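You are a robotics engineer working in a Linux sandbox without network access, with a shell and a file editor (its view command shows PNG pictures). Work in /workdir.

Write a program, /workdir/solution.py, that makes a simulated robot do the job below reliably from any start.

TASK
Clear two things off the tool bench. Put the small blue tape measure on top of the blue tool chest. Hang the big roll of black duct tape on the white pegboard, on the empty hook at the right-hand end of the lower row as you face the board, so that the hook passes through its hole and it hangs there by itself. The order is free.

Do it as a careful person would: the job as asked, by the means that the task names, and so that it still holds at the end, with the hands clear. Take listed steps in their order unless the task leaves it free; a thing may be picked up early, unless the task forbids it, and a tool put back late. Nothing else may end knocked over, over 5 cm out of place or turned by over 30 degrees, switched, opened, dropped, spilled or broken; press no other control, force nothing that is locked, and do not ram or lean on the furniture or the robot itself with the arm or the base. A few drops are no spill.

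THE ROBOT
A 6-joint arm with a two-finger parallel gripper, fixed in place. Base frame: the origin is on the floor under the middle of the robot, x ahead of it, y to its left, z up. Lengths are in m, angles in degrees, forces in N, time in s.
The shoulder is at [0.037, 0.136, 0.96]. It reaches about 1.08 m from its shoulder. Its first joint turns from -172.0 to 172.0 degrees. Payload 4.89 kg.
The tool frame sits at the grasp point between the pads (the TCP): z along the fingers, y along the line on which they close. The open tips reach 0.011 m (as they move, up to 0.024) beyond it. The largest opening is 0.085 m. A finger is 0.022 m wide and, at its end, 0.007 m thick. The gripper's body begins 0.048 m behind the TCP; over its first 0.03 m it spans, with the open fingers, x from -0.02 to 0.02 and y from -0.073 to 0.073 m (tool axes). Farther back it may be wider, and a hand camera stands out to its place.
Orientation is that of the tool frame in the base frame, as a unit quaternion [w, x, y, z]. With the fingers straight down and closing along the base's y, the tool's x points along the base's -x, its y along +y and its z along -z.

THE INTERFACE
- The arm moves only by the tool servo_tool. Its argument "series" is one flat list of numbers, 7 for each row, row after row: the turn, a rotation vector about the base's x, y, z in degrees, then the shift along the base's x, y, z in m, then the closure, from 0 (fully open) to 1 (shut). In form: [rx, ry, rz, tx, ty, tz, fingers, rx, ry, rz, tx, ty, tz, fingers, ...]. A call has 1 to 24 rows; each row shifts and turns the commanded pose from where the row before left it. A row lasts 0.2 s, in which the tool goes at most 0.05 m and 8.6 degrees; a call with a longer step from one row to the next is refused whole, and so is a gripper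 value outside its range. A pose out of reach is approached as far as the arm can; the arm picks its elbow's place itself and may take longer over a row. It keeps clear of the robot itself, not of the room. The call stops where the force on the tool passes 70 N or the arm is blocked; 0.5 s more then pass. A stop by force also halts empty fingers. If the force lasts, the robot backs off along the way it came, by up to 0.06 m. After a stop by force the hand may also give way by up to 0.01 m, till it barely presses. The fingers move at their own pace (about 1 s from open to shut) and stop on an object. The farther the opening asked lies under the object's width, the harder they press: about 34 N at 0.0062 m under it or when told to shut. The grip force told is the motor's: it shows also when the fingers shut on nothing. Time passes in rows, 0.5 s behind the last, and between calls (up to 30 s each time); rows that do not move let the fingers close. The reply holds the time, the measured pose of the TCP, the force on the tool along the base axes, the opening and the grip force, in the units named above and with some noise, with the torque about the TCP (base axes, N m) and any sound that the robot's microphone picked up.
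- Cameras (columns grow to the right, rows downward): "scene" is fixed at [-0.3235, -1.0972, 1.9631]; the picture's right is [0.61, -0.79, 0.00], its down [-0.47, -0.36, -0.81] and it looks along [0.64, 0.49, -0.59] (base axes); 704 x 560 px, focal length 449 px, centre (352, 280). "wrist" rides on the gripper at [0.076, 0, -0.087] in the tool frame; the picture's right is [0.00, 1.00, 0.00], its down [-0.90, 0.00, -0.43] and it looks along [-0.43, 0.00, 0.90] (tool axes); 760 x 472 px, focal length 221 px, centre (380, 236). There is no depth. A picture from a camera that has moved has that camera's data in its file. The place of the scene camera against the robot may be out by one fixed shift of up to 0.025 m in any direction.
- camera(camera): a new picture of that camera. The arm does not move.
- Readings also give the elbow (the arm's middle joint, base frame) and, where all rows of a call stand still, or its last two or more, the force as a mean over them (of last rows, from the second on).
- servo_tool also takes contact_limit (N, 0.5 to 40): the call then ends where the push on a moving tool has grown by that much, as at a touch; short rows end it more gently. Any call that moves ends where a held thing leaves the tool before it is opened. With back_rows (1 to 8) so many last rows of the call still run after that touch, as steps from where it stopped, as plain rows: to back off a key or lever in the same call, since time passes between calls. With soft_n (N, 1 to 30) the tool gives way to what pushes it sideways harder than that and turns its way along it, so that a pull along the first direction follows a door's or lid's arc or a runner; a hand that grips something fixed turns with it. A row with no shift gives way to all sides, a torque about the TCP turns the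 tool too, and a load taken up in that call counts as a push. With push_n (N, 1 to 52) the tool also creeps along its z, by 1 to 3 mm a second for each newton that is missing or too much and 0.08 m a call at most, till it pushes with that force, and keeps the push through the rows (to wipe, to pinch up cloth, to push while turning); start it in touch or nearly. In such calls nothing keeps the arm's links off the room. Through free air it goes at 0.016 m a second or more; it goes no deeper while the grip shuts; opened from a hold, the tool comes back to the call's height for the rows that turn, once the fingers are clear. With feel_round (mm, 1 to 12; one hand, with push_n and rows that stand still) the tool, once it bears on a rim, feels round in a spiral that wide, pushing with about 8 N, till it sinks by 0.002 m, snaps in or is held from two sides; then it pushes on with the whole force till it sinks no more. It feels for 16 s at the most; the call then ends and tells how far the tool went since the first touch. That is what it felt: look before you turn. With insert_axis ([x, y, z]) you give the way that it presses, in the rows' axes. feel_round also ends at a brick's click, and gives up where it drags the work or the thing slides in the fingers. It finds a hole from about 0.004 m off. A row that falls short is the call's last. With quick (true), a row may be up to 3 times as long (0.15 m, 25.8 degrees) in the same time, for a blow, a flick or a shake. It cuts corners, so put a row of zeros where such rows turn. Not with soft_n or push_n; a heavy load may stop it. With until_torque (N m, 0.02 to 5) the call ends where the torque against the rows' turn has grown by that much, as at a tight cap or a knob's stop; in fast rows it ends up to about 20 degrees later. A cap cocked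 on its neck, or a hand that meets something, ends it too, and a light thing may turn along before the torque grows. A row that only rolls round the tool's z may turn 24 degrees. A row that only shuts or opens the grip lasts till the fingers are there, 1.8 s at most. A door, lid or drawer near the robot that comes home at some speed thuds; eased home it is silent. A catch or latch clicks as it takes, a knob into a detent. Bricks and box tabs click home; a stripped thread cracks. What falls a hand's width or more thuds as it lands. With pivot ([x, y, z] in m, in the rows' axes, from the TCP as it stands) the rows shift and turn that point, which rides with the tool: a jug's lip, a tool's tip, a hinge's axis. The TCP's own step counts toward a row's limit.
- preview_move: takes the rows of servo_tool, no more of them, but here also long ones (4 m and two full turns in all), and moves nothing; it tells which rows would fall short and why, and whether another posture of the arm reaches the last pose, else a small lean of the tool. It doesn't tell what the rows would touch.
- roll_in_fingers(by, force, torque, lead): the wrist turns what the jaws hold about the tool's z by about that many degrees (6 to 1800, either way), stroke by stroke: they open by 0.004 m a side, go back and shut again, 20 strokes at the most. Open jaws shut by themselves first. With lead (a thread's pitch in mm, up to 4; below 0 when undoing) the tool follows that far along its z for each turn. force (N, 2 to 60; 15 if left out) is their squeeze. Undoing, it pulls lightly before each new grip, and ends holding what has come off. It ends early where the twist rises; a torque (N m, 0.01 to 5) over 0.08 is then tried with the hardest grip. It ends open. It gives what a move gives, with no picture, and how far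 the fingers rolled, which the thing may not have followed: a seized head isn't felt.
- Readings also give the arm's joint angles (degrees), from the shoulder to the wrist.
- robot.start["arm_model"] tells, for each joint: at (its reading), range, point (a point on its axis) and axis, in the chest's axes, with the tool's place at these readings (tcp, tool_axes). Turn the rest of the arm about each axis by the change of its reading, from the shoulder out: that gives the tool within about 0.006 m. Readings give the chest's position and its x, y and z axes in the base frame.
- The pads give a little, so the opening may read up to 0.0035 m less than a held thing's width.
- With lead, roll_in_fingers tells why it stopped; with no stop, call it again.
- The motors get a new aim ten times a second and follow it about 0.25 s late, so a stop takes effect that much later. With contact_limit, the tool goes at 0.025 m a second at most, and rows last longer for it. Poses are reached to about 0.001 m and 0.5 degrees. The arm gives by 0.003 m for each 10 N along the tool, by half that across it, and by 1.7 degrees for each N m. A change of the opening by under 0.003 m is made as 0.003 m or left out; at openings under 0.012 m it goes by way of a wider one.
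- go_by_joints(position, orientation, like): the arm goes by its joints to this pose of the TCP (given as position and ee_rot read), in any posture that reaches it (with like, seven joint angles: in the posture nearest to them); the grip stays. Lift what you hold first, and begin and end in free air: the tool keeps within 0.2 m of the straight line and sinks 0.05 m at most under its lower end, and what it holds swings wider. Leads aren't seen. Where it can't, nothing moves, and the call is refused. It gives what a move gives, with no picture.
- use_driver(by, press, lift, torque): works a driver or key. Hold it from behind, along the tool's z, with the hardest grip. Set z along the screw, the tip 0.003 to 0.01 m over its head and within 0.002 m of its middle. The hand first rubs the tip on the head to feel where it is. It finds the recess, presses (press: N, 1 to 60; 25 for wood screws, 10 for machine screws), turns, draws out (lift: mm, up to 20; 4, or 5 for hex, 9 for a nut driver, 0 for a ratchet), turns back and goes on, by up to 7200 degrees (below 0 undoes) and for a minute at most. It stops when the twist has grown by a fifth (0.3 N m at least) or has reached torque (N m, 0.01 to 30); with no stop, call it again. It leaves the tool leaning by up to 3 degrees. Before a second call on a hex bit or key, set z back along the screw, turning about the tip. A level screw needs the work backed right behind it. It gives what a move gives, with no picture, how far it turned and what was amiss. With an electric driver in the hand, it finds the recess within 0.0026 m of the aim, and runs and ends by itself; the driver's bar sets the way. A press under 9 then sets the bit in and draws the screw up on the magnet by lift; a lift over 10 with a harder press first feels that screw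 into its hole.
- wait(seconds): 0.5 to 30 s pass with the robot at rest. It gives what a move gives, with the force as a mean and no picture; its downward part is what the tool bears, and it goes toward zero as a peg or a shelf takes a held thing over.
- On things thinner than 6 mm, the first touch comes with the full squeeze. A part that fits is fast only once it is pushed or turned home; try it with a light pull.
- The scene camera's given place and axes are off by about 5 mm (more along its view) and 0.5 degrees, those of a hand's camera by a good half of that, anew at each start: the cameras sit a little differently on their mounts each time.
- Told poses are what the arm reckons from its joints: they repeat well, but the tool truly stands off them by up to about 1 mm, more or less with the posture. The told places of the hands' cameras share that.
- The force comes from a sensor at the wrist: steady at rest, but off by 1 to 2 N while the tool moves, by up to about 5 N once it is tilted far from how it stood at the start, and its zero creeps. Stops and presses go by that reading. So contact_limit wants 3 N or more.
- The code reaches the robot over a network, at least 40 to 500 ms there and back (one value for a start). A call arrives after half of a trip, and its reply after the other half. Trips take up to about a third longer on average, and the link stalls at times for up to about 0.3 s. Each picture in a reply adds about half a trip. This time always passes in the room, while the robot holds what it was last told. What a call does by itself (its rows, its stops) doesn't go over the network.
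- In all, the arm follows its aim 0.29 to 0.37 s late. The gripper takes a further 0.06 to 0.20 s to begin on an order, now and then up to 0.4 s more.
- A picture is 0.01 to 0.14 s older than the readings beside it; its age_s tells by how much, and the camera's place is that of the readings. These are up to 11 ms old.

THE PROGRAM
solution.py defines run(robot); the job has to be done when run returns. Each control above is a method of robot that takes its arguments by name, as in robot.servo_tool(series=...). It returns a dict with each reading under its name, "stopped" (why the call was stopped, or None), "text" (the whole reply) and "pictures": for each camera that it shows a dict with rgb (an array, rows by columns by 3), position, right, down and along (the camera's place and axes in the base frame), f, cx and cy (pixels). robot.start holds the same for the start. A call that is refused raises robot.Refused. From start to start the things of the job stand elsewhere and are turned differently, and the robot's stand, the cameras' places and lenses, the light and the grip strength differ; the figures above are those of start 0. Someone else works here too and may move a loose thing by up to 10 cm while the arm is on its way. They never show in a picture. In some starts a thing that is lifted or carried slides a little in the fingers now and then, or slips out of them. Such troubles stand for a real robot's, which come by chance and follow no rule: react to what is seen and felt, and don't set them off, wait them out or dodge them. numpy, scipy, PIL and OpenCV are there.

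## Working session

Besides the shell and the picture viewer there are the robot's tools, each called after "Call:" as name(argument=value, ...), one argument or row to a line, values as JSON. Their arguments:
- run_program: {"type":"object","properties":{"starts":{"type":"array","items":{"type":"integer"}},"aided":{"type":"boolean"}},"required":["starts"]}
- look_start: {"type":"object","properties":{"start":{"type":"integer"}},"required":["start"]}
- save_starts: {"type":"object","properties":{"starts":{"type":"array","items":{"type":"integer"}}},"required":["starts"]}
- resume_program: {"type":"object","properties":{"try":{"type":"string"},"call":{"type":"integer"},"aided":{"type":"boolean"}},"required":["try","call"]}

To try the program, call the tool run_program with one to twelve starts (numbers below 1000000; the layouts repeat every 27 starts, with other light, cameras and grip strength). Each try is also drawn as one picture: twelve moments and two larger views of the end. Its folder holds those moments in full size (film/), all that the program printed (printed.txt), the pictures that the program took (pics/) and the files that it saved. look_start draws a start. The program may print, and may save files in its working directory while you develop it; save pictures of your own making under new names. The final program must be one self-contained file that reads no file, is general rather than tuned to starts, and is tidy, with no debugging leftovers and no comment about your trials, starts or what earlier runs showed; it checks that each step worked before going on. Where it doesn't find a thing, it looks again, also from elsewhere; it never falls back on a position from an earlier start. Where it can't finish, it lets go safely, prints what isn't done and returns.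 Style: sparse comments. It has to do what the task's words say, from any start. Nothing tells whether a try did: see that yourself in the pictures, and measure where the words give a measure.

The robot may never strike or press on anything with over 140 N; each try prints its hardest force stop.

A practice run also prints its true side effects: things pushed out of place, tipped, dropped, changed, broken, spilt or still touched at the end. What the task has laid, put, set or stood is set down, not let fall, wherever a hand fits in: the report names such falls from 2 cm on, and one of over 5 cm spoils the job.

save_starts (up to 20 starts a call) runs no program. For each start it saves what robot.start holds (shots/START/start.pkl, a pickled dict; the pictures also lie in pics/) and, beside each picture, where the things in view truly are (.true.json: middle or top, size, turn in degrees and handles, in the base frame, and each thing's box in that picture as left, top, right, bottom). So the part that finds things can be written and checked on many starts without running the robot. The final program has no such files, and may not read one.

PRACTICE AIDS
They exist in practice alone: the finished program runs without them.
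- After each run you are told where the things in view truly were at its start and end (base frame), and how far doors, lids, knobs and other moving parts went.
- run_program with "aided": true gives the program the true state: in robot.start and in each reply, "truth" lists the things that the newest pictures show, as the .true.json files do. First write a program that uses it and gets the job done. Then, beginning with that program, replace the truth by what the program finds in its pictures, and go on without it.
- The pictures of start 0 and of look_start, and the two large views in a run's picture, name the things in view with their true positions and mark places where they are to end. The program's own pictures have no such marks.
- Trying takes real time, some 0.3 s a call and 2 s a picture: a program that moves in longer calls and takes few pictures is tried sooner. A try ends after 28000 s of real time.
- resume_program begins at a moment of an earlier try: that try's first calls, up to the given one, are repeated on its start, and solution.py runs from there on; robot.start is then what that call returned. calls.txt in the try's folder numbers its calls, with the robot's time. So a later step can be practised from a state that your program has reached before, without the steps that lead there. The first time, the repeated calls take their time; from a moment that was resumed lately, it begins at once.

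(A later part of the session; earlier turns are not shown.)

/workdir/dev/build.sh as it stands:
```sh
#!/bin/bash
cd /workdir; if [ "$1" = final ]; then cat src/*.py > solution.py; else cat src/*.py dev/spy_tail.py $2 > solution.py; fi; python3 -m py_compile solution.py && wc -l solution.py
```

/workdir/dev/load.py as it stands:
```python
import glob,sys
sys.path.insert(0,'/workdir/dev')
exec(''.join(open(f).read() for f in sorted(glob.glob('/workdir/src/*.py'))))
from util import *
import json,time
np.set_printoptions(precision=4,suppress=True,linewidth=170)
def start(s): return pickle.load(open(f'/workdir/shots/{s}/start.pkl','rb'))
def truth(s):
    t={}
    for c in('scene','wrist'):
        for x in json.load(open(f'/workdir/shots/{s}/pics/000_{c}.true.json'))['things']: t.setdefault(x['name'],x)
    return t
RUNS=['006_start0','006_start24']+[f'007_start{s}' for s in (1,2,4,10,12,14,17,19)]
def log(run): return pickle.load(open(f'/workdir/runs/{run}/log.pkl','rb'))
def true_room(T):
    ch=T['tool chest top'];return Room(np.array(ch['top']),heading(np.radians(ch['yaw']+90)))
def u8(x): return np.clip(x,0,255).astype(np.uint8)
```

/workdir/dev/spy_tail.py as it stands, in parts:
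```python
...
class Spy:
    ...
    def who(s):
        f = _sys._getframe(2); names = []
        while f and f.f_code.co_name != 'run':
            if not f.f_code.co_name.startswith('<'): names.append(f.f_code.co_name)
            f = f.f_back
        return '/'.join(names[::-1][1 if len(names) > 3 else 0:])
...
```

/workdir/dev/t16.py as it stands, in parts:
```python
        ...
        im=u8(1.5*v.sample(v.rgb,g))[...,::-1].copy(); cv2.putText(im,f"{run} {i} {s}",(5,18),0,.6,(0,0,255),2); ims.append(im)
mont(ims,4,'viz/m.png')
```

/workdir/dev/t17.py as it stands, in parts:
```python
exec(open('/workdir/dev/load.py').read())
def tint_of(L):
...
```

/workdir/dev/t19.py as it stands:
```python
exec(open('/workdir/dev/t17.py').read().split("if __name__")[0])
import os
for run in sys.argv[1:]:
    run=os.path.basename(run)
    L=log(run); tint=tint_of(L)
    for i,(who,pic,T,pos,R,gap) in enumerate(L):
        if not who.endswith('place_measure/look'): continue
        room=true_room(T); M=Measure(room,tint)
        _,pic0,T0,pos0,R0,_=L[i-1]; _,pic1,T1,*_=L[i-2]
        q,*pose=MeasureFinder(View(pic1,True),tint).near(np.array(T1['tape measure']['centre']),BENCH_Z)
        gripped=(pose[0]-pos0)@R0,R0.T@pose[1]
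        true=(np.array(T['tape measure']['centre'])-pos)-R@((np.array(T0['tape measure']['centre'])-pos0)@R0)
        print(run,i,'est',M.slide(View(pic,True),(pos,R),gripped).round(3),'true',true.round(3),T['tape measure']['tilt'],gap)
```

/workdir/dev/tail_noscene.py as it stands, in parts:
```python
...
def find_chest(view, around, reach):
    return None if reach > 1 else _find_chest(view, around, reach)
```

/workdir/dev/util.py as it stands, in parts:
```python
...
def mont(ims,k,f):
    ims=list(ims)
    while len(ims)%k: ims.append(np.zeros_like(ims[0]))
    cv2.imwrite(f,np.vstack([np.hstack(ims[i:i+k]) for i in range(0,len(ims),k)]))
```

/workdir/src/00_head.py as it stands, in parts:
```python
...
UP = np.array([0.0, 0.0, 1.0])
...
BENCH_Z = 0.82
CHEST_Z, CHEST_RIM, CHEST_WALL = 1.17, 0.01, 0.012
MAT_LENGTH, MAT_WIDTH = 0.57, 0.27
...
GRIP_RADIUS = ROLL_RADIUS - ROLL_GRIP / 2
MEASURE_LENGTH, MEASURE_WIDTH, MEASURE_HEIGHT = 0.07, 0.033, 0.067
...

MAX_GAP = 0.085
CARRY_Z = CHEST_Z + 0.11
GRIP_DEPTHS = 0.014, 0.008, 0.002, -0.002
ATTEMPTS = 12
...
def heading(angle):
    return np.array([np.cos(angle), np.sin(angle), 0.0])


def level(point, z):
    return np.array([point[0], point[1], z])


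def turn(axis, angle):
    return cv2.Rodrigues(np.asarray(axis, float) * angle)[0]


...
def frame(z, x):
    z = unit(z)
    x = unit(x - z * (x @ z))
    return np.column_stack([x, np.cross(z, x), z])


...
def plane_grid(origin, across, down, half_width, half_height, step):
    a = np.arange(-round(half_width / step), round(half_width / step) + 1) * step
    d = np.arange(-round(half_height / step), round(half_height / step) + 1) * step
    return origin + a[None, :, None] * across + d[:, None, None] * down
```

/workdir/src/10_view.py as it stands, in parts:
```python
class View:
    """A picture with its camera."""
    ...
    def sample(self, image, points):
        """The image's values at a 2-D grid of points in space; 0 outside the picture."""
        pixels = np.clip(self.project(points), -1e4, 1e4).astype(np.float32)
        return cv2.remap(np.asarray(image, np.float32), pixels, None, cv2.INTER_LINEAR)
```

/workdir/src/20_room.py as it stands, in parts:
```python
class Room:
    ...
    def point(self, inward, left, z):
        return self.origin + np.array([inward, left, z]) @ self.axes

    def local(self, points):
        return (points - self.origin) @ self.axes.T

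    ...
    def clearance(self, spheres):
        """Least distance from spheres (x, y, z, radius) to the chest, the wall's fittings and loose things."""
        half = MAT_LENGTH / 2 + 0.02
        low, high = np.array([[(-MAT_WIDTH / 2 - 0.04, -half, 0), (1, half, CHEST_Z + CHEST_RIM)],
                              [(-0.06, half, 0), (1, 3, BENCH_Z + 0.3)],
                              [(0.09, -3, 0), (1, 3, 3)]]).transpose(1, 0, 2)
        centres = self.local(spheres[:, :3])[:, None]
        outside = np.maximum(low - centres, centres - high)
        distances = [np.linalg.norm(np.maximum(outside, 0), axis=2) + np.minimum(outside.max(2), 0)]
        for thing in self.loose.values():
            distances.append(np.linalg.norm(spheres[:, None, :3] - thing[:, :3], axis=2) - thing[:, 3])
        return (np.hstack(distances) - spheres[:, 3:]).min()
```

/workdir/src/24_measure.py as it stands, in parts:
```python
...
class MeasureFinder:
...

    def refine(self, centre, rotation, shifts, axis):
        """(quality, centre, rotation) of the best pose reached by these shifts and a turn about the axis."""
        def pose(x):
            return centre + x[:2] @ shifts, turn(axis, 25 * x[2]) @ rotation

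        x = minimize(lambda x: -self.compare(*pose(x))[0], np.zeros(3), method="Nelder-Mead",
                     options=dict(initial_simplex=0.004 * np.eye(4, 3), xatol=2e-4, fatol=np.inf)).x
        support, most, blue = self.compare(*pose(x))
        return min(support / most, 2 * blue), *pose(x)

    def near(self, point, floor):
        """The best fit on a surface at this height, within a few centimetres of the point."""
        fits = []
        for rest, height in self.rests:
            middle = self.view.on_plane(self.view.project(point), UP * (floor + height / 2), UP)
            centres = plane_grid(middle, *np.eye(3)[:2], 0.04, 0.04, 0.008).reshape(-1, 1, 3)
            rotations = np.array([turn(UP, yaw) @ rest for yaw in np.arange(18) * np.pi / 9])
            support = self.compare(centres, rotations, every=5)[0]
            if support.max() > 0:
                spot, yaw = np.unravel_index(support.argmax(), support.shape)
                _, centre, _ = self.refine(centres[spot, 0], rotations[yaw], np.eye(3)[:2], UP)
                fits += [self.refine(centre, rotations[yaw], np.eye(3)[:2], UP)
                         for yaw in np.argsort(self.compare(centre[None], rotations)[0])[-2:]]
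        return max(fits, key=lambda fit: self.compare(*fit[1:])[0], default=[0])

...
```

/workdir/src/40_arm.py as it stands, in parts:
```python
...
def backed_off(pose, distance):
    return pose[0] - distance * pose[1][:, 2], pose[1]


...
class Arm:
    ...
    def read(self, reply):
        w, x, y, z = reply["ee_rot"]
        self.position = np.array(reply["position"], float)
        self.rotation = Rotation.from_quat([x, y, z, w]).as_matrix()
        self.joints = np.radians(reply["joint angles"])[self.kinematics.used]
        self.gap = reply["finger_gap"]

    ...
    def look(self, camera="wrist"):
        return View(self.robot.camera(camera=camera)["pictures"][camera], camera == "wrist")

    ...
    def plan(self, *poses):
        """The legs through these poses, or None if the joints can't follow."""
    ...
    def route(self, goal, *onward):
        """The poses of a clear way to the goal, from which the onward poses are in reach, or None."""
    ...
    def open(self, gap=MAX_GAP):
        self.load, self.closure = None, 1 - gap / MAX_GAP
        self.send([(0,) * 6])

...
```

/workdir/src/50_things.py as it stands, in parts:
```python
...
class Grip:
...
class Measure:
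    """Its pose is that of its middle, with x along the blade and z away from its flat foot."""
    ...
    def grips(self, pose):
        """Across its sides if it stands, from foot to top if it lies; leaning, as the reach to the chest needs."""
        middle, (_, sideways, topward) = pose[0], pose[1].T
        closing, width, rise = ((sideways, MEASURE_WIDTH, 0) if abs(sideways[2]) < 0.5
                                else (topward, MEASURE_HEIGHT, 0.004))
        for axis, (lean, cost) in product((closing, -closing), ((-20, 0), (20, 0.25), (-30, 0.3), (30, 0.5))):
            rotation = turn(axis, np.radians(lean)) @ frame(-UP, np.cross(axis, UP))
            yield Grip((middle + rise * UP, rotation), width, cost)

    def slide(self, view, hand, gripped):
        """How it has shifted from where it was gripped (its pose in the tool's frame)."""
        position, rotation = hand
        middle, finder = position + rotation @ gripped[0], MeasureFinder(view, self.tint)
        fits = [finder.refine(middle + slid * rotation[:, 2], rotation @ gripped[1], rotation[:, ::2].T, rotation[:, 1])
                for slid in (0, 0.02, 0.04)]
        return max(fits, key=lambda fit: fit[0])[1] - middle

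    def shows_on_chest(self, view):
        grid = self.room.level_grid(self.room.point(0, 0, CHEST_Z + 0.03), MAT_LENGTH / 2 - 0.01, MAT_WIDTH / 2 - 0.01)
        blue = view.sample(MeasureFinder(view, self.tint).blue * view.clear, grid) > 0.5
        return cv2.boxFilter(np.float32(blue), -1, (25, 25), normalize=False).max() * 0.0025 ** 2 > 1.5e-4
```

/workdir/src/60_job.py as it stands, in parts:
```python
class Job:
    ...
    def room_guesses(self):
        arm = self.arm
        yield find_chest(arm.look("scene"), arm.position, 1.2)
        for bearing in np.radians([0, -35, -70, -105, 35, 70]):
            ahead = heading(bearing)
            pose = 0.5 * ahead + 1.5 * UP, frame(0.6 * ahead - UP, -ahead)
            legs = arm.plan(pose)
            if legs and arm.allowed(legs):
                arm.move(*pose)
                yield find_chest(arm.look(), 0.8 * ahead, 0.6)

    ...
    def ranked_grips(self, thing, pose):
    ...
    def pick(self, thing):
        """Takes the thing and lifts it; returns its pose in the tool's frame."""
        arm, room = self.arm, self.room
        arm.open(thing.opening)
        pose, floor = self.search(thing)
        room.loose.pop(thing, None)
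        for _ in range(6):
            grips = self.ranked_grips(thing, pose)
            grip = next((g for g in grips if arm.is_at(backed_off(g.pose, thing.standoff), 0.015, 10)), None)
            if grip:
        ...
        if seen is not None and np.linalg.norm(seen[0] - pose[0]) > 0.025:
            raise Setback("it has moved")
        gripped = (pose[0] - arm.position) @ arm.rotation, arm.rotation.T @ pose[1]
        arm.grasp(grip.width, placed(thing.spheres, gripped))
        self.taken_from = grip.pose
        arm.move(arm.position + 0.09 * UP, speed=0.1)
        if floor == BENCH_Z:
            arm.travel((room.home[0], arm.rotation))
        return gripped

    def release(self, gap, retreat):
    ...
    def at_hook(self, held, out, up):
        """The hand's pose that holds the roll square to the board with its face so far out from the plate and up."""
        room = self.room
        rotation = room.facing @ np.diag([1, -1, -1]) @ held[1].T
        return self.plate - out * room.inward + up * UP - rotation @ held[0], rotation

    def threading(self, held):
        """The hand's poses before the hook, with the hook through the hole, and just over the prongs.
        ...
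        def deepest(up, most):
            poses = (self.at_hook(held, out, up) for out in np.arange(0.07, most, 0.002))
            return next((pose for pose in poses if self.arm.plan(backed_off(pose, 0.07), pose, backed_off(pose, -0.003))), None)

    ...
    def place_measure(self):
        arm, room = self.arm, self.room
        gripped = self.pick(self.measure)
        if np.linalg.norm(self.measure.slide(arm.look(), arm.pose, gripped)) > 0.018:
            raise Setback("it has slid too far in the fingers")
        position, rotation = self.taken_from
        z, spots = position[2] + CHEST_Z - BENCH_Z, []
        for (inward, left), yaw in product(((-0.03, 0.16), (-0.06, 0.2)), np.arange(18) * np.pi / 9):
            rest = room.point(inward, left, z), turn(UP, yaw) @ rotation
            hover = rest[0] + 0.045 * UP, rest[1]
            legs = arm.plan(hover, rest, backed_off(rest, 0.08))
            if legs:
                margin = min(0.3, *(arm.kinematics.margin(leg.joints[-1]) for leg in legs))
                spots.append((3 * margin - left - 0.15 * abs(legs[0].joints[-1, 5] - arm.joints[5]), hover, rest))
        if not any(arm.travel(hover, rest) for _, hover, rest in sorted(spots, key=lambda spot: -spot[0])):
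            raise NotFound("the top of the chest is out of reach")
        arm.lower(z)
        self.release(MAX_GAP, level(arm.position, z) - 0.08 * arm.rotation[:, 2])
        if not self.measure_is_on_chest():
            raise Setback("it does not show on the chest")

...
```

```bash
cd /workdir; python3 dev/t19.py 015_start61; grep -A3 "place_measure/pick/grasp" runs/015_start61/trace.txt | cut -c1-170; sed -n '/place_measure\/look/,/pick\/open/p' runs/015_start61/trace.txt | head -9 | cut -c1-200; python3 - <<'E'
exec(open('/workdir/dev/load.py').read())
for s in range(200,220):
    st=start(s); T=truth(s); r=find_chest(View(st['pictures']['scene'],False),np.array(st['position']),1.2); t=true_room(T)
    print(s, None if r is None else ((r.origin-t.origin).round(3)[:2], round(np.degrees(np.arcsin(np.cross(t.inward,r.inward)[2])),1)), end='; ')
L=log('015_start61'); ims=[]
for i,(who,pic,*_) in enumerate(L):
    if who.endswith('place_measure/look'):
        im=pic['rgb'][130:472,130:630,::-1].copy(); cv2.putText(im,f'{i}',(5,18),0,.6,(0,0,255),2); ims.append(im)
mont(ims,3,'viz/m.png')
E
```

```text
015_start61 17 est [ 0.023  0.009 -0.007] true [ 0.002 -0.002  0.001] 0 0.0323
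015_start61 21 est [ 0.017  0.007 -0.011] true [ 0.002 -0.002  0.001] 0 0.0323
015_start61 25 est [ 0.023  0.01  -0.008] true [ 0.002 -0.002  0.   ] 0 0.0327
015_start61 29 est [ 0.034  0.016 -0.018] true [ 0.003 -0.004  0.001] 1 0.0323
015_start61 33 est [ 0.016  0.008 -0.003] true [ 0.002 -0.001  0.001] 0 0.0333
96.7 place_measure/pick/grasp/send [0.5646, 0.2127, 0.8536] F [-0.5, -1.1, -1.0] gap 0.0323 [6, 17, 0, 128, 164, 85, -14]  
99.1 place_measure/pick/move/send [0.5649, 0.2122, 0.9436] F [-0.9, -0.4, -4.2] gap 0.0323 [6, 6, 0, 123, 148, 85, -14]  
103.1 place_measure/pick/travel/move/send [0.4796, 0.0678, 1.2799] F [-0.8, 0.1, -3.8] gap 0.0323 [-17, -21, 0, 93, 88, 78, -36]  
  shot 17 attempt/place_measure/look [([0.932, -0.119, 1.567], 136.0, 87), ([0.487, 0.071, 1.28], -157.0, 0)]
--
140.5 place_measure/pick/grasp/send [0.5676, 0.2105, 0.8537] F [-0.8, -0.8, -0.4] gap 0.0323 [6, 17, 0, 127, 163, 84, -17]  
142.8 place_measure/pick/move/send [0.5677, 0.2106, 0.9429] F [-0.4, -0.6, -3.6] gap 0.0323 [6, 6, 0, 122, 147, 84, -17]  
146.9 place_measure/pick/travel/move/send [0.4796, 0.0678, 1.2801] F [-0.2, -1.1, -3.6] gap 0.0323 [-17, -20, 0, 92, 87, 77, -39]  
  shot 21 attempt/place_measure/look [([0.932, -0.119, 1.567], 136.0, 87), ([0.486, 0.07, 1.28], -156.0, 0)]
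--
181.9 place_measure/pick/grasp/send [0.567, 0.2058, 0.8532] F [-1.6, -0.5, -0.6] gap 0.0327 [5, 17, 0, 128, 163, 84, -18]  
184.3 place_measure/pick/move/send [0.5671, 0.2061, 0.9425] F [-1.1, -0.9, -3.5] gap 0.0327 [5, 6, 0, 123, 148, 84, -18]  
188.3 place_measure/pick/travel/move/send [0.4801, 0.0678, 1.2808] F [-0.9, -0.4, -3.9] gap 0.0327 [-17, -20, 0, 92, 87, 77, -39]  
  shot 25 attempt/place_measure/look [([0.932, -0.119, 1.567], 136.0, 87), ([0.487, 0.071, 1.281], -154.0, 0)]
--
224.7 place_measure/pick/grasp/send [0.5695, 0.2021, 0.8537] F [-0.8, -0.7, -0.6] gap 0.0323 [4, 17, 0, 128, 163, 83, -20]  
227.0 place_measure/pick/move/send [0.5692, 0.2019, 0.9437] F [-0.4, -0.8, -3.8] gap 0.0323 [4, 6, 0, 122, 147, 83, -20]  
231.1 place_measure/pick/travel/move/send [0.4795, 0.0679, 1.2798] F [-0.7, -0.4, -4.2] gap 0.0323 [-17, -21, 0, 92, 87, 77, -41]  
  shot 29 attempt/place_measure/look [([0.932, -0.119, 1.567], 136.0, 87), ([0.486, 0.071, 1.28], -153.0, 1)]
--
266.4 place_measure/pick/grasp/send [0.5737, 0.2019, 0.8531] F [-0.6, -1.9, -0.8] gap 0.0333 [4, 17, 0, 127, 163, 82, -22]  
268.8 place_measure/pick/move/send [0.5737, 0.2021, 0.9427] F [-0.6, -0.9, -3.8] gap 0.0333 [4, 6, 0, 122, 147, 82, -22]  
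272.8 place_measure/pick/travel/move/send [0.4799, 0.0677, 1.2804] F [-0.3, -0.6, -3.9] gap 0.0333 [-18, -20, 0, 92, 86, 76, -43]  
  shot 33 attempt/place_measure/look [([0.932, -0.119, 1.567], 136.0, 87), ([0.484, 0.07, 1.281], -152.0, 0)]
  shot 17 attempt/place_measure/look [([0.932, -0.119, 1.567], 136.0, 87), ([0.487, 0.071, 1.28], -157.0, 0)]
107.5 let_go/travel/move/send [0.565, 0.2126, 0.9338] F [-1.2, -0.1, -3.1] gap 0.0323 [6, 7, 0, 123, 150, 85, -14]  
111.9 let_go/lower/feel/move/send [0.5647, 0.212, 0.8591] F [-0.2, -0.4, -2.9] gap 0.0323 [6, 16, 0, 127, 163, 85, -14]  
114.1 let_go/lower/feel/move/send [0.565, 0.212, 0.8541] F [-0.7, -1.1, -2.9] gap 0.0323 [6, 17, 0, 128, 164, 85, -14] stopped in row 8: the force on the tool changed by as much as was aske 
115.9 let_go/release/open/send [0.5651, 0.212, 0.8543] F [-0.9, -0.8, -1.1] gap 0.0851 [6, 17, 0, 128, 164, 85, -14]  
118.4 let_go/release/move/send [0.5426, 0.2035, 0.9193] F [-1.0, -0.6, -0.9] gap 0.0851 [6, 6, 0, 128, 153, 85, -15]  
119.4 place_measure/pick/open/send [0.5426, 0.2035, 0.9194] F [-0.6, -0.4, -1.0] gap 0.0851 [6, 6, 0, 128, 153, 85, -15]  
  shot 21 attempt/place_measure/look [([0.932, -0.119, 1.567], 136.0, 87), ([0.486, 0.07, 1.28], -156.0, 0)]
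151.3 let_go/travel/move/send [0.5656, 0.2096, 0.9325] F [0.2, -1.0, -3.4] gap 0.0323 [5, 7, 0, 124, 150, 84, -17]  
200 (array([0.027, 0.004]), np.float64(-0.0)); 201 (array([-0.015, -0.014]), np.float64(-0.5)); 202 (array([0.016, 0.005]), np.float64(-0.5)); 203 (array([0.006, 0.003]), np.float64(-0.5)); 204 (array([-0.005,  0.017]), np.float64(-0.5)); 205 (array([-0.023, -0.007]), np.float64(0.3)); 206 (array([-0.002,  0.001]), np.float64(0.0)); 207 (array([-0.012,  0.006]), np.float64(-0.0)); 208 (array([ 0.005, -0.016]), np.float64(0.3)); 209 (array([-0.008, -0.012]), np.float64(-0.0)); 210 (array([0.01 , 0.003]), np.float64(0.5)); 211 (array([ 0.006, -0.005]), np.float64(-0.3)); 212 (array([-0.008,  0.017]), np.float64(-0.3)); 213 (array([ 0.032, -0.018]), np.float64(1.0)); 214 (array([-0.011, -0.004]), np.float64(-0.0)); 215 (array([-0.   , -0.006]), np.float64(-0.3)); 216 (array([-0.02 , -0.007]), np.float64(0.5)); 217 (array([0.021, 0.014]), np.float64(-0.8)); 218 (array([-0.007,  0.012]), np.float64(0.5)); 219 (array([ 0.007, -0.002]), np.float64(0.3)); 
```

View /workdir/viz/m.png

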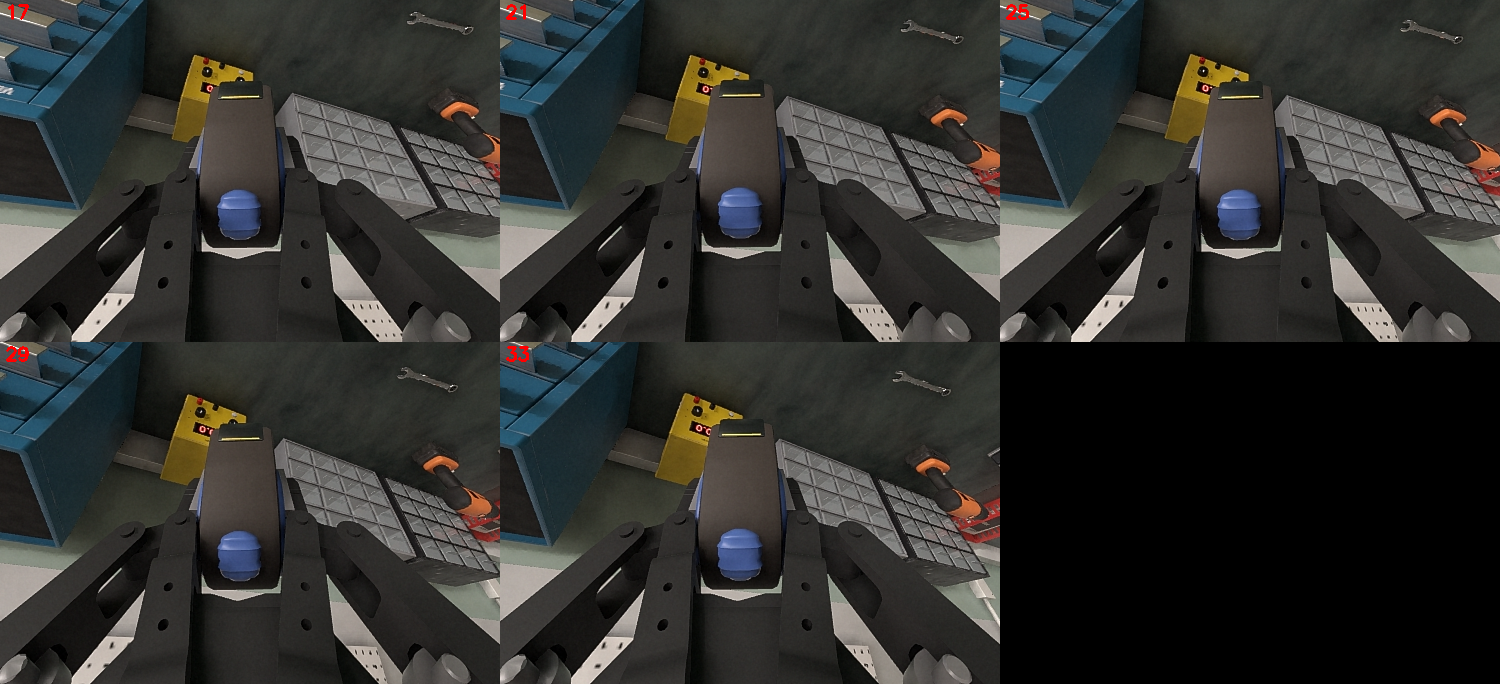

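```bash
cd /workdir; python3 - <<'E'
p='src/60_job.py'; s=open(p).read()
old=s[s.index("        gripped = self.pick(self.measure)"):s.index("        position, rotation = self.taken_from\n        z, spots")]
s=s.replace(old,"        self.pick(self.measure)\n")
s=s.replace("hover = rest[0] + 0.045 * UP, rest[1]","hover = rest[0] + 0.06 * UP, rest[1]")
s=s.replace('''"""Takes the thing and lifts it; returns its pose in the tool's frame."""''','''"""Takes the thing and lifts it over the clear middle of the bench."""''')
s=s.replace("        return gripped\n","")
open(p,'w').write(s)
p='src/50_things.py'; s=open(p).read()
old=s[s.index("    def slide("):s.index("    def shows_on_chest")]
s=s.replace(old,""); open(p,'w').write(s)
p='src/24_measure.py'; s=open(p).read()
s=s.replace('''    def refine(self, centre, rotation, shifts, axis):
        """(quality, centre, rotation) of the best pose reached by these shifts and a turn about the axis."""
        def pose(x):
            return centre + x[:2] @ shifts, turn(axis, 25 * x[2]) @ rotation
''','''    def refine(self, centre, rotation):
        """(quality, centre, rotation) of the best pose reached by a level shift and turn."""
        def pose(x):
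            return centre + level(x, 0), turn(UP, 25 * x[2]) @ rotation
''')
s=s.replace(", np.eye(3)[:2], UP)",")")
open(p,'w').write(s)
E
cat > dev/t20.py <<'E'
exec(open('/workdir/dev/load.py').read())
class Fake:
    def __init__(s,st): s.start=st
for sidx in range(27):
    st=start(sidx); T=truth(sidx); arm=Arm(Fake(st)); room=arm.room=true_room(T)
    legs=arm.plan(room.home); arm.joints=legs[-1].joints[-1]; arm.position,arm.rotation=room.home; j0=arm.joints
    out=[]
    for lean in (-20,20,-30,30):
      worst=99
      for az in (0,90,180,270):
        axis=heading(np.radians(az)); rotation=turn(axis,np.radians(lean))@frame(-UP,np.cross(axis,UP))
        arm.position,arm.rotation,arm.joints=*room.home,j0
        l=arm.plan((room.home[0],rotation))
        if not l: continue
        arm.rotation,arm.joints=rotation,l[-1].joints[-1]
        n=0
        for (inward, left), yaw in product(((-0.03, 0.16), (-0.06, 0.2)), np.arange(18) * np.pi / 9):
            rest = room.point(inward, left, 1.2035), turn(UP, yaw) @ rotation
            hover = rest[0] + 0.06 * UP, rest[1]
            n+=bool(arm.plan(hover, rest, backed_off(rest, 0.08)))
        worst=min(worst,n)
      out.append(worst)
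    print(sidx,out,end='; ',flush=True)
E
timeout 550 python3 dev/t20.py
```

```text
0 [14, 16, 15, 16]; 1 [16, 18, 15, 17]; 2 [12, 14, 14, 16]; 3 [12, 14, 14, 16]; 4 [16, 18, 14, 16]; 5 [14, 16, 15, 16]; 6 [12, 14, 14, 16]; 7 [16, 16, 14, 16]; 8 [14, 16, 15, 16]; 9 [14, 16, 15, 17]; 10 [14, 16, 15, 16]; 11 [16, 16, 16, 17]; 12 [16, 18, 14, 16]; 13 [14, 16, 15, 17]; 14 [14, 16, 15, 16]; 15 [14, 16, 15, 16]; 16 [14, 16, 15, 16]; 17 [16, 18, 15, 17]; 18 [16, 16, 16, 17]; 19 [16, 16, 16, 17]; 20 [14, 16, 15, 16]; 21 [14, 16, 15, 16]; 22 [14, 16, 15, 16]; 23 [14, 16, 15, 16]; 24 [10, 12, 7, 9]; 25 [12, 14, 14, 16]; 26 [14, 16, 15, 16]; 
```

```bash
cd /workdir; dev/build.sh final; awk 'length>120{print FILENAME": "FNR": "length}' src/*.py; python3 -m pyflakes solution.py 2>/dev/null; python3 - <<'E'
import re,collections
s=open('/workdir/solution.py').read()
names=set(re.findall(r'def (\w+)',s))|set(re.findall(r'\b([A-Z][A-Z_]+)\b',s))|set(re.findall(r'self\.(\w+) =',s))
print([n for n in names if len(re.findall(r'\b'+n+r'\b',s))<2])
E
cat src/60_job.py
```

```text
926 solution.py
src/60_job.py: 147: 128
['INTER_LINEAR', 'run', 'TCP', 'TM_CCORR']
class Job:
    def __init__(self, robot):
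        self.arm = Arm(robot)
        self.room = self.roll = self.measure = self.plate = None
        self.reached_for = self.taken_from = None
        self.failed_grips = []

    def room_guesses(self):
        arm = self.arm
        yield find_chest(arm.look("scene"), arm.position, 1.2)
        for bearing in np.radians([0, -35, -70, -105, 35, 70]):
            ahead = heading(bearing)
            pose = 0.5 * ahead + 1.5 * UP, frame(0.6 * ahead - UP, -ahead)
            legs = arm.plan(pose)
            if legs and arm.allowed(legs):
                arm.move(*pose)
                yield find_chest(arm.look(), 0.8 * ahead, 0.6)

    def survey(self):
        """Finds the chest, which gives the room's axes, and the two things on the bench."""
        arm = self.arm
        arm.move(level(arm.position, max(arm.position[2], CARRY_Z + 0.04)))
        for guess in filter(None, self.room_guesses()):
            arm.room = guess
            rooms = (find_chest(view, guess.origin, 0.12) for view in arm.views(guess.chest_outlooks()))
            room = arm.room = next(filter(None, rooms), None)
            if room:
                break
        else:
            raise NotFound("the tool chest was not found")
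        view = next(arm.views(room.bench_outlooks()), None)
        if view is None:
            raise NotFound("the bench is out of reach")
        bench = room.level_grid(room.point(-0.32, 0.6, BENCH_Z), 0.3, 0.12)
        tint = np.median(view.sample(view.tints(), bench)[view.sample(view.clear, bench) > 0.99], axis=0)
        self.room, self.roll, self.measure = room, Roll(room), Measure(room, tint)
        for thing in self.roll, self.measure:
            self.on_bench(thing, view)

    def note(self, thing, pose):
        if pose is not None:
            self.room.loose[thing] = placed(thing.spheres, pose)
        return pose

    def on_bench(self, thing, view):
        return self.note(thing, thing.search(view, self.room.point(-0.2, 0.5, BENCH_Z), 0.8, 0.32))

    def find_hook(self):
        arm, room = self.arm, self.room
        places = [(-0.1, 0.36, 1.5), (-0.1, 0.36, 1.62), (-0.05, 0.46, 1.56), (-0.05, 0.26, 1.56)]
        views = []
        for view in arm.views([(room.point(*place), room.facing) for place in places]):
            views.append(view)
            rough = find_plate(views, room, room.point(0.19, 0.35, 1.6), 0.05, 0.3) if len(views) > 1 else None
            if rough is None:
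                continue
            before = rough - 0.19 * room.inward + 0.076 * room.left
            close = list(arm.views([(before + rise * UP, room.facing) for rise in (0.02, -0.07)]))
            self.plate = find_plate(close, room, rough, 0.02, 0.075) if len(close) > 1 else None
            if self.plate is not None:
                return
        raise NotFound("the empty hook was not found")

    def search(self, thing):
        """The thing's pose and the height of what it rests on."""
        for view in self.arm.views(self.room.bench_outlooks()):
            pose = self.on_bench(thing, view)
            if pose is not None:
                for other in set(self.room.loose) - {thing}:
                    self.on_bench(other, view)
                return pose, BENCH_Z
        if thing is self.roll:
            for view in self.arm.views(self.room.chest_outlooks()):
                pose = thing.search(view, self.room.point(0, 0, CHEST_Z), MAT_LENGTH / 2, MAT_WIDTH / 2)
                if pose is not None:
                    return pose, CHEST_Z
        raise NotFound(f"the {thing.name} was not found")

    def ranked_grips(self, thing, pose):
        arm, ranked = self.arm, []
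        for grip in thing.grips(pose):
            legs = arm.plan(backed_off(grip.pose, thing.standoff), grip.pose)
            if legs is None:
                continue
            room = min(0.025, *map(arm.clearance, legs[1].joints))
            margin = min(0.3, *map(arm.kinematics.margin, legs[1].joints))
            turning = abs(legs[0].joints[-1, 5] - arm.joints[5])
            failures = sum(np.linalg.norm(p - grip.pose[0]) < 0.04 and angle_between(r, grip.pose[1]) < 0.6
                           for p, r in self.failed_grips)
            if room > -0.008:
                ranked.append((40 * room + 3 * margin - 0.15 * turning - grip.cost - failures, grip))
        return [grip for _, grip in sorted(ranked, key=lambda option: -option[0])]

    def pick(self, thing):
        """Takes the thing and lifts it over the clear middle of the bench."""
        arm, room = self.arm, self.room
        arm.open(thing.opening)
        pose, floor = self.search(thing)
        room.loose.pop(thing, None)
        for _ in range(6):
            grips = self.ranked_grips(thing, pose)
            grip = next((g for g in grips if arm.is_at(backed_off(g.pose, thing.standoff), 0.015, 10)), None)
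            if grip:
                break
            grip = next((g for g in grips if arm.travel(backed_off(g.pose, thing.standoff), g.pose)), None)
            if grip is None:
                self.note(thing, pose)
                raise NotFound(f"the {thing.name} is out of reach")
            pose = thing.sight(arm.look(), pose, floor)
            if pose is None:
                self.failed_grips.append(grip.pose)
                raise Setback("it does not show from close by")
        else:
            raise Setback("it does not stay in one place")
        self.reached_for = thing
        arm.move(*backed_off(grip.pose, thing.standoff - 0.01), speed=0.05)
        if arm.feel(*grip.pose):
            self.failed_grips.append(grip.pose)
            raise Setback("the fingers met something on the way down")
        seen = thing.sight(arm.look(), pose, floor)
        if seen is not None and np.linalg.norm(seen[0] - pose[0]) > 0.025:
            raise Setback("it has moved")
        gripped = (pose[0] - arm.position) @ arm.rotation, arm.rotation.T @ pose[1]
        arm.grasp(grip.width, placed(thing.spheres, gripped))
        self.taken_from = grip.pose
        arm.move(arm.position + 0.09 * UP, speed=0.1)
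        if floor == BENCH_Z:
            arm.travel((room.home[0], arm.rotation))

    def release(self, gap, retreat):
        self.arm.open(gap)
        self.reached_for = None
        self.arm.move(retreat, speed=0.06)

    def at_hook(self, held, out, up):
        """The hand's pose that holds the roll square to the board with its face so far out from the plate and up."""
        room = self.room
        rotation = room.facing @ np.diag([1, -1, -1]) @ held[1].T
        return self.plate - out * room.inward + up * UP - rotation @ held[0], rotation

    def threading(self, held):
        """The hand's poses before the hook, with the hook through the hole, and just over the prongs.

        At the end of the arm's reach the roll passes lower over the tips and stays farther out."""
        def deepest(up, most):
            poses = (self.at_hook(held, out, up) for out in np.arange(0.07, most, 0.002))
            return next((pose for pose in poses if self.arm.plan(backed_off(pose, 0.07), pose, backed_off(pose, -0.003))), None)

        low = deepest(HANG_HEIGHT + 0.004, PRONG_BEND - 0.002)
        for margin, most in ((0.014, 0.08), (0.01, 0.084), (0.006, PRONG_TIP[0])):
            up = PRONG_TIP[1] + margin - HANG_DROP
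            high = deepest(up, most)
            if low and high:
                return self.at_hook(held, 0.16, up), high, low
        return None

    def roll_in_hand(self):
        held = self.roll.in_hand(self.arm.look(), self.arm.pose)
        if held is None or held[1][2, 2] > -np.cos(np.radians(25)):
            raise Setback("it has slid too far in the fingers")
        return held

    def roll_is_on_hook(self, face):
        inward, left, up = (face - self.plate) @ self.room.axes.T
        return -inward < PRONG_TIP[0] + 0.004 and abs(left) < 0.015 and abs(up - HANG_HEIGHT) < 0.01

    def roll_hangs(self):
        if self.plate is None:
            return False
        room = self.room
        grid = plane_grid(self.plate - 0.07 * room.inward + HANG_HEIGHT * UP, room.left, UP, 0.03, 0.03, 0.002)
        for view in self.arm.views([(self.plate - out * room.inward - 0.06 * UP, room.facing) for out in (0.19, 0.24)]):
            face = spot_ring(view, grid, room.inward, 0.4)
            fit = None if face is None else fit_ring(view, face, -room.inward)
            if fit and self.roll_is_on_hook(fit[0]):
                return True
        return False

    def hang_roll(self):
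        arm, roll = self.arm, self.roll
        if self.plate is None:
            self.find_hook()
        for roll.depth in GRIP_DEPTHS:
            held = np.array([0, -GRIP_RADIUS, -roll.depth]), np.diag([1.0, -1, -1])
            if self.threading(held):
                break
        self.pick(roll)
        if not arm.travel(self.at_hook(held, 0.19, HANG_HEIGHT + 0.03)):
            raise NotFound("the hook is out of reach")
        way = self.threading(self.roll_in_hand())
        if way is None:
            raise Setback("the hook is out of reach with this grip")
        front, high, low = way
        arm.move(*front, speed=0.08)
        try:
            if arm.feel(*high):
                raise Setback("the roll met the hook")
            arm.feel(*low)
            arm.lower(low[0][2] - 0.004)
            if not self.roll_is_on_hook(arm.position + arm.rotation @ self.roll_in_hand()[0]):
                raise Setback("the roll does not sit on the hook")
        except Setback:
            if arm.holding:
                arm.feel(level(arm.position, high[0][2]))
                arm.feel(*front, limit=12)
            raise
        self.release(0.04, arm.position - 0.1 * self.room.inward)
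        if not self.roll_hangs():
            raise Setback("it did not stay on the hook")

    def measure_is_on_chest(self):
        return any(map(self.measure.shows_on_chest, self.arm.views(self.room.chest_outlooks())))

    def place_measure(self):
        arm, room = self.arm, self.room
        self.pick(self.measure)
        position, rotation = self.taken_from
        z, spots = position[2] + CHEST_Z - BENCH_Z, []
        for (inward, left), yaw in product(((-0.03, 0.16), (-0.06, 0.2)), np.arange(18) * np.pi / 9):
            rest = room.point(inward, left, z), turn(UP, yaw) @ rotation
            hover = rest[0] + 0.06 * UP, rest[1]
            legs = arm.plan(hover, rest, backed_off(rest, 0.08))
            if legs:
                margin = min(0.3, *(arm.kinematics.margin(leg.joints[-1]) for leg in legs))
                spots.append((3 * margin - left - 0.15 * abs(legs[0].joints[-1, 5] - arm.joints[5]), hover, rest))
        if not any(arm.travel(hover, rest) for _, hover, rest in sorted(spots, key=lambda spot: -spot[0])):
            raise NotFound("the top of the chest is out of reach")
        arm.lower(z)
        self.release(MAX_GAP, level(arm.position, z) - 0.08 * arm.rotation[:, 2])
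        if not self.measure_is_on_chest():
            raise Setback("it does not show on the chest")

    def let_go(self):
        """Sets a held thing back where it was taken and draws the open hand away."""
        arm = self.arm
        if arm.holding:
            position, rotation = self.taken_from
            arm.travel((position + 0.08 * UP, rotation))
            arm.lower(position[2])
        if self.reached_for:
            self.release(self.reached_for.opening, backed_off(arm.pose, 0.07)[0])

    def park(self):
        self.arm.travel(self.room.home)

    def attempt(self, step, is_done=lambda: False):
        """Repeats the step until it has worked or cannot work."""
        hopeless = False
        for tries_left in reversed(range(ATTEMPTS)):
            try:
                self.let_go()
                if hopeless or not tries_left:
                    return is_done()
                step()
                return True
            except Setback as setback:
                print(f"{step.__name__}: {setback}")
                hopeless = isinstance(setback, NotFound)
        return False


def run(robot):
    job = Job(robot)
    to_do = {"the duct tape does not hang on its hook": (job.hang_roll, job.roll_hangs),
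             "the tape measure is not on the tool chest": (job.place_measure, job.measure_is_on_chest)}
    if job.attempt(job.survey):
        for _ in range(2):
            to_do = {lack: steps for lack, steps in to_do.items() if not job.attempt(*steps)}
        job.attempt(job.park)
    print("Not done: " + "; ".join(to_do) if to_do else "Done.")
```

```bash
cd /workdir; python3 - <<'E'
p='src/60_job.py'; s=open(p).read()
old=s[s.index("        def deepest(up, most):"):s.index("        low = deepest(")]
s=s.replace(old,'''        def deepest(up, most):
            for out in np.arange(0.07, most, 0.002):
                pose = self.at_hook(held, out, up)
                if self.arm.plan(backed_off(pose, 0.07), pose, backed_off(pose, -0.003)):
                    return pose
            return None

''')
s=s.replace('''        for roll.depth in GRIP_DEPTHS:
            held = np.array([0, -GRIP_RADIUS, -roll.depth]), np.diag([1.0, -1, -1])
            if self.threading(held):
                break
''','''        for depth in GRIP_DEPTHS:
            held = np.array([0, -GRIP_RADIUS, -depth]), np.diag([1.0, -1, -1])
            if self.threading(held):
                break
        roll.depth = depth
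''')
s=s.replace('''            room = min(0.025, *map(arm.clearance, legs[1].joints))''','''            space = min(0.025, *map(arm.clearance, legs[1].joints))''').replace("if room > -0.008:","if space > -0.008:").replace("(40 * room + 3","(40 * space + 3")
open(p,'w').write(s)
E
cat > dev/t21.py <<'E'
exec(open('/workdir/dev/load.py').read())
class Fake:
    def __init__(s,st): s.start=st
    def preview_move(s,**k): return {}
    Refused=KeyError
P=np.array([true_room(truth(s)).local(np.array(truth(s)['tape measure']['centre']))[:2] for s in range(27)])
print(P.min(0),P.max(0)); print(P[np.argsort(P[:,0])[-6:]].round(2).tolist(),P[np.argsort(P[:,1])[:6]].round(2).tolist())
sidx=int(sys.argv[1])
st=start(sidx); T=truth(sidx); job=Job(Fake(st)); arm=job.arm; room=job.room=arm.room=true_room(T)
legs=arm.plan(room.home); arm.joints=legs[-1].joints[-1]; arm.position,arm.rotation=room.home; arm.gap=.085
M=Measure(room,None)
for a in (-.09,-.14,-.2,-.3,-.44):
    row=[]
    for b in (.25,.35,.4,.5,.7,.9,1.05):
        ok=''
        for yaw in (0,45,90,135):
            pose=room.point(a,b,.8535),turn(UP,np.radians(yaw))@frame(UP,room.inward)
            g=job.ranked_grips(M,pose)
            ok+='#' if any(arm.route(backed_off(x.pose,M.standoff),x.pose) for x in g) else '.'
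        row.append(ok)
    print(a,row,flush=True)
E
(timeout 500 python3 dev/t21.py 0 > /tmp/o.txt & timeout 500 python3 dev/t21.py 4 > /tmp/n.txt; wait); cat /tmp/o.txt; tail -5 /tmp/n.txt
```

```text
[-0.4702  0.392 ] [-0.1584  0.797 ]
[[-0.21, 0.51], [-0.21, 0.49], [-0.21, 0.55], [-0.2, 0.68], [-0.18, 0.67], [-0.16, 0.57]] [[-0.22, 0.39], [-0.22, 0.44], [-0.21, 0.49], [-0.24, 0.5], [-0.21, 0.51], [-0.43, 0.53]]
-0.09 ['....', '....', '#...', '#...', '#...', '#...', '#...']
-0.14 ['....', '..##', '#.##', '####', '####', '####', '####']
-0.2 ['#...', '####', '####', '####', '####', '####', '####']
-0.3 ['####', '####', '####', '####', '####', '####', '####']
-0.44 ['####', '####', '####', '####', '####', '####', '####']
-0.09 ['....', '....', '#...', '#...', '#...', '#...', '#...']
-0.14 ['....', '..##', '#.##', '####', '####', '####', '###.']
-0.2 ['#...', '#.##', '####', '####', '####', '####', '####']
-0.3 ['####', '####', '####', '####', '####', '####', '####']
-0.44 ['####', '####', '####', '####', '####', '####', '####']
```

```bash
cd /workdir; python3 - <<'E'
exec(open('/workdir/dev/load.py').read())
import collections
D=collections.defaultdict(list)
for s in range(27):
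    T=truth(s); room=true_room(T)
    for k,t in T.items():
        if 'drawer' in k or 'knob' in k or 'button' in k: continue
        c=t.get('centre') or t.get('top')
        if c is None: continue
        l=room.local(np.array(c))
        if -.55<l[0]<.15 and -.4<l[1]<1.4 and .8<l[2]<1.3: D[k].append((*l,*(t.get('size') or [0,0,0])[:3]))
for k,v in D.items():
    v=[x for x in v if len(x)==6]
    if v: v=np.array(v); print(k,len(v),v.mean(0).round(3),'spread',np.ptp(v[:,:3],axis=0).round(3))
L=log('014_start50'); who,pic,T,*_=L[2]; room=true_room(T); v=View(pic,True)
ims=[]
for z in (.82,.99,1.12):
    g=plane_grid(room.point(-.15,.6,z),-room.left,-room.inward,.7,.35,.0015); im=u8(v.sample(v.rgb,g))[...,::-1].copy()
    for a in np.arange(-.4,.2,.1): y=int((.2-a)/.0015); cv2.line(im,(0,y),(im.shape[1],y),(0,0,255)); cv2.putText(im,f'{a:.1f}',(2,y),0,.4,(0,255,255))
    for b in np.arange(0,1.3,.1): x=int((1.3-b)/.0015); cv2.line(im,(x,0),(x,im.shape[0]),(0,0,255)); cv2.putText(im,f'{b:.1f}',(x,12),0,.4,(0,255,255))
    ims.append(im)
mont(ims[:1],1,'viz/m.png')
E
```

```text
tape measure 27 [-0.304  0.619  0.853  0.072  0.032  0.067] spread [0.312 0.405 0.   ]
duct tape 27 [-0.385  0.41   0.844  0.115  0.115  0.048] spread [0.001 0.    0.   ]
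battery charger 1 [0.036 0.51  0.905 0.17  0.189 0.17 ] spread [0. 0. 0.]
rubber gloves 1 [-0.337  0.057  0.828  0.31   0.146  0.017] spread [0. 0. 0.]
```

View /workdir/viz/m.png

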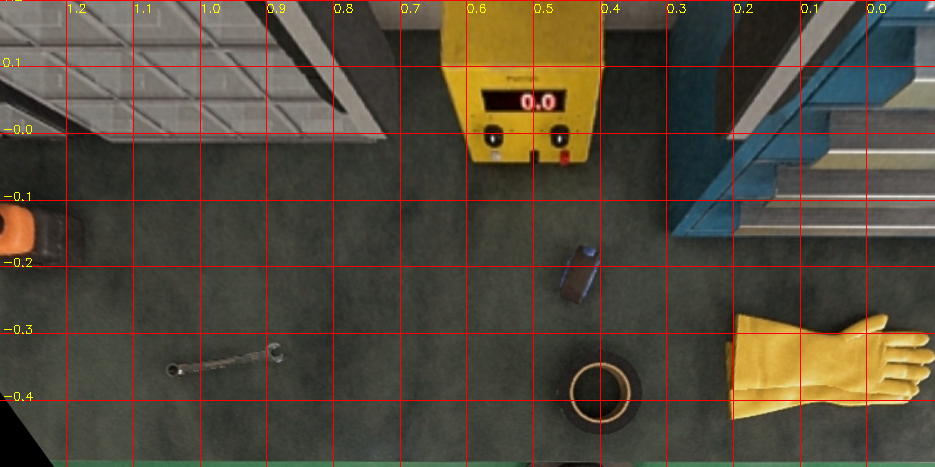

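```bash
cd /workdir; python3 - <<'E'
p='src/20_room.py'; s=open(p).read()
old=s[s.index('        """Least distance from spheres'):s.index("        centres = self.local(")]
s=s.replace(old,'''        """Least distance from spheres (x, y, z, radius) to the fittings and the loose things."""
        low, high = np.array(list(FITTINGS.values())).transpose(1, 0, 2)
''')
open(p,'w').write(s)
p='src/00_head.py'; s=open(p).read()
s=s.replace('''
MAX_GAP = 0.085
''','''# Boxes to keep out of, from the middle of the chest: toward the wall, to the left, up from the floor.
FITTINGS = {"chest": ((-0.175, -0.305, 0), (1, 0.305, 1.18)),
            "charger": ((-0.06, 0.41, 0), (1, 0.61, 1.0)),
            "cabinet": ((-0.025, 0.72, 0), (1, 3, 1.12)),
            "drill": ((-0.21, 1.17, 0), (1, 3, 1.1)),
            "wall": ((0.09, -3, 0), (1, 3, 3))}

MAX_GAP = 0.085
''')
s=s.replace("CHEST_Z, CHEST_RIM, CHEST_WALL = 1.17, 0.01, 0.012","CHEST_Z, CHEST_WALL = 1.17, 0.012")
open(p,'w').write(s)
p='src/50_things.py'; s=open(p).read()
old=s[s.index('''        """Across its sides if it stands'''):s.index('    def shows_on_chest(')]
new='''        """Across its narrower way, else along it; leaning, as the reach to the chest needs."""
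        middle, (_, sideways, topward) = pose[0], pose[1].T
        across, narrow, rise = ((sideways, MEASURE_WIDTH, 0) if abs(sideways[2]) < 0.5
                                else (topward, MEASURE_HEIGHT, 0.004))
        ways = (across, narrow, 0), (np.cross(UP, across), MEASURE_LENGTH, 1.1)
        leans = (-20, 0), (20, 0.25), (-30, 0.3), (30, 0.5)
        for (closing, width, way_cost), sign, (lean, lean_cost) in product(ways, (1, -1), leans):
            rotation = turn(sign * closing, np.radians(lean)) @ frame(-UP, np.cross(sign * closing, UP))
            yield Grip((middle + rise * UP, rotation), width, way_cost + lean_cost)

'''
s=s.replace(old,new); open(p,'w').write(s)
E
grep -n CHEST_RIM src/*; (timeout 550 python3 dev/t21.py 0 > /tmp/o.txt & timeout 550 python3 dev/t21.py 24 > /tmp/n.txt; wait); tail -5 /tmp/o.txt; tail -5 /tmp/n.txt
cat > dev/tail_ends.py <<'E'

_grips = Measure.grips
Measure.grips = lambda self, pose: (g for g in _grips(self, pose) if g.width == MEASURE_LENGTH)
E
dev/build.sh dev dev/tail_ends.py
```

```text
-0.09 ['....', '.#.#', '#.#.', '#.#.', '####', '####', '####']
-0.14 ['....', '####', '####', '####', '####', '####', '####']
-0.2 ['#.#.', '####', '####', '####', '####', '####', '####']
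-0.3 ['####', '####', '####', '####', '####', '####', '####']
-0.44 ['####', '####', '####', '####', '####', '####', '####']
-0.09 ['....', '.#.#', '#.#.', '#.#.', '####', '####', '####']
-0.14 ['....', '####', '####', '####', '####', '####', '####']
-0.2 ['#.#.', '####', '####', '####', '####', '####', '####']
-0.3 ['####', '####', '####', '####', '####', '####', '####']
-0.44 ['####', '####', '####', '####', '####', '####', '####']
970 solution.py
```

Call:
run_program(
  starts=[63,65],
  aided=true,
)

```text
start 63: the program ran to its end; ended at 162 s after 88 calls; force stops 0; side effects: none; picture: runs/017_start63/film.png
truly, at the start (base frame, m): tape measure middle [0.594, -0.108, 0.853], turned 56.0 degrees; tool chest top top [0.301, -0.81, 1.17], turned -135.0 degrees; duct tape middle [0.318, -0.247, 0.844], turned 45.0 degrees; bottom right pegboard hook top [0.603, -0.7, 1.603], turned -135.0 degrees
truly, at the end (base frame, m): tape measure middle [0.401, -0.622, 1.203], turned 136.0 degrees; tool chest top top [0.301, -0.81, 1.17], turned -135.0 degrees; duct tape middle [0.609, -0.707, 1.567], turned -144.0 degrees; bottom right pegboard hook top [0.603, -0.7, 1.603], turned -135.0 degrees
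truly, parts that move: battery charger amps knob turns from 0 (shut) to 270 (open) degrees: 0 at the start, 0 to 0 on the way, 0 at the end; battery charger volts knob turns from 0 (shut) to 270 (open) degrees: 0 at the start, 0 to 0 on the way, 0 at the end; third right seal cabinet drawer slides from 0 (shut) to 125 (open) mm: 0 at the start, 0 to 0 on the way, 0 at the end; second right seal cabinet drawer slides from 0 (shut) to 125 (open) mm: 0 at the start, 0 to 0 on the way, 0 at the end; bottom right seal cabinet drawer slides from 0 (shut) to 125 (open) mm: 0 at the start, 0 to 0 on the way, 0 at the end; top right seal cabinet drawer slides from 0 (shut) to 125 (open) mm: 0 at the start, 0 to 0 on the way, 0 at the end; third third seal cabinet drawer slides from 0 (shut) to 125 (open) mm: 0 at the start, 0 to 0 on the way, 0 at the end; second third seal cabinet drawer slides from 0 (shut) to 125 (open) mm: 0 at the start, 0 to 0 on the way, 0 at the end
hang_roll: it slipped out of the fingers
Done.

start 65: the program ran to its end; ended at 125 s after 72 calls; force stops 0; side effects: none; picture: runs/017_start65/film.png
truly, at the start (base frame, m): tape measure middle [0.639, -0.165, 0.853], turned 103.0 degrees; tool chest top top [0.336, -0.774, 1.17], turned -135.0 degrees; duct tape middle [0.354, -0.212, 0.844], turned 45.0 degrees; bottom right pegboard hook top [0.638, -0.664, 1.603], turned -135.0 degrees
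truly, at the end (base frame, m): tape measure middle [0.431, -0.588, 1.203], turned 125.0 degrees; tool chest top top [0.336, -0.774, 1.17], turned -135.0 degrees; duct tape middle [0.646, -0.672, 1.567], turned 98.0 degrees; bottom right pegboard hook top [0.638, -0.664, 1.603], turned -135.0 degrees
truly, parts that move: battery charger amps knob turns from 0 (shut) to 270 (open) degrees: 0 at the start, 0 to 0 on the way, 0 at the end; battery charger volts knob turns from 0 (shut) to 270 (open) degrees: 0 at the start, 0 to 0 on the way, 0 at the end; third right seal cabinet drawer slides from 0 (shut) to 125 (open) mm: 0 at the start, 0 to 0 on the way, 0 at the end; second right seal cabinet drawer slides from 0 (shut) to 125 (open) mm: 0 at the start, 0 to 0 on the way, 0 at the end; bottom right seal cabinet drawer slides from 0 (shut) to 125 (open) mm: 0 at the start, 0 to 0 on the way, 0 at the end; top right seal cabinet drawer slides from 0 (shut) to 125 (open) mm: 0 at the start, 0 to 0 on the way, 0 at the end; third third seal cabinet drawer slides from 0 (shut) to 125 (open) mm: 0 at the start, 0 to 0 on the way, 0 at the end; second third seal cabinet drawer slides from 0 (shut) to 125 (open) mm: 0 at the start, 0 to 0 on the way, 0 at the end
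Done.
```

```bash
cd /workdir; dev/build.sh final; awk 'length>120{print FNR": "length}' solution.py; grep -n "truth\|open(\|pickle" solution.py; tail -12 solution.py
```

```text
935 solution.py
564:    def open(self, gap=MAX_GAP):
758:        arm.open(thing.opening)
792:        self.arm.open(gap)
        return False


def run(robot):
    job = Job(robot)
    to_do = {"the duct tape does not hang on its hook": (job.hang_roll, job.roll_hangs),
             "the tape measure is not on the tool chest": (job.place_measure, job.measure_is_on_chest)}
    if job.attempt(job.survey):
        for _ in range(2):
            to_do = {lack: steps for lack, steps in to_do.items() if not job.attempt(*steps)}
        job.attempt(job.park)
    print("Not done: " + "; ".join(to_do) if to_do else "Done.")
```

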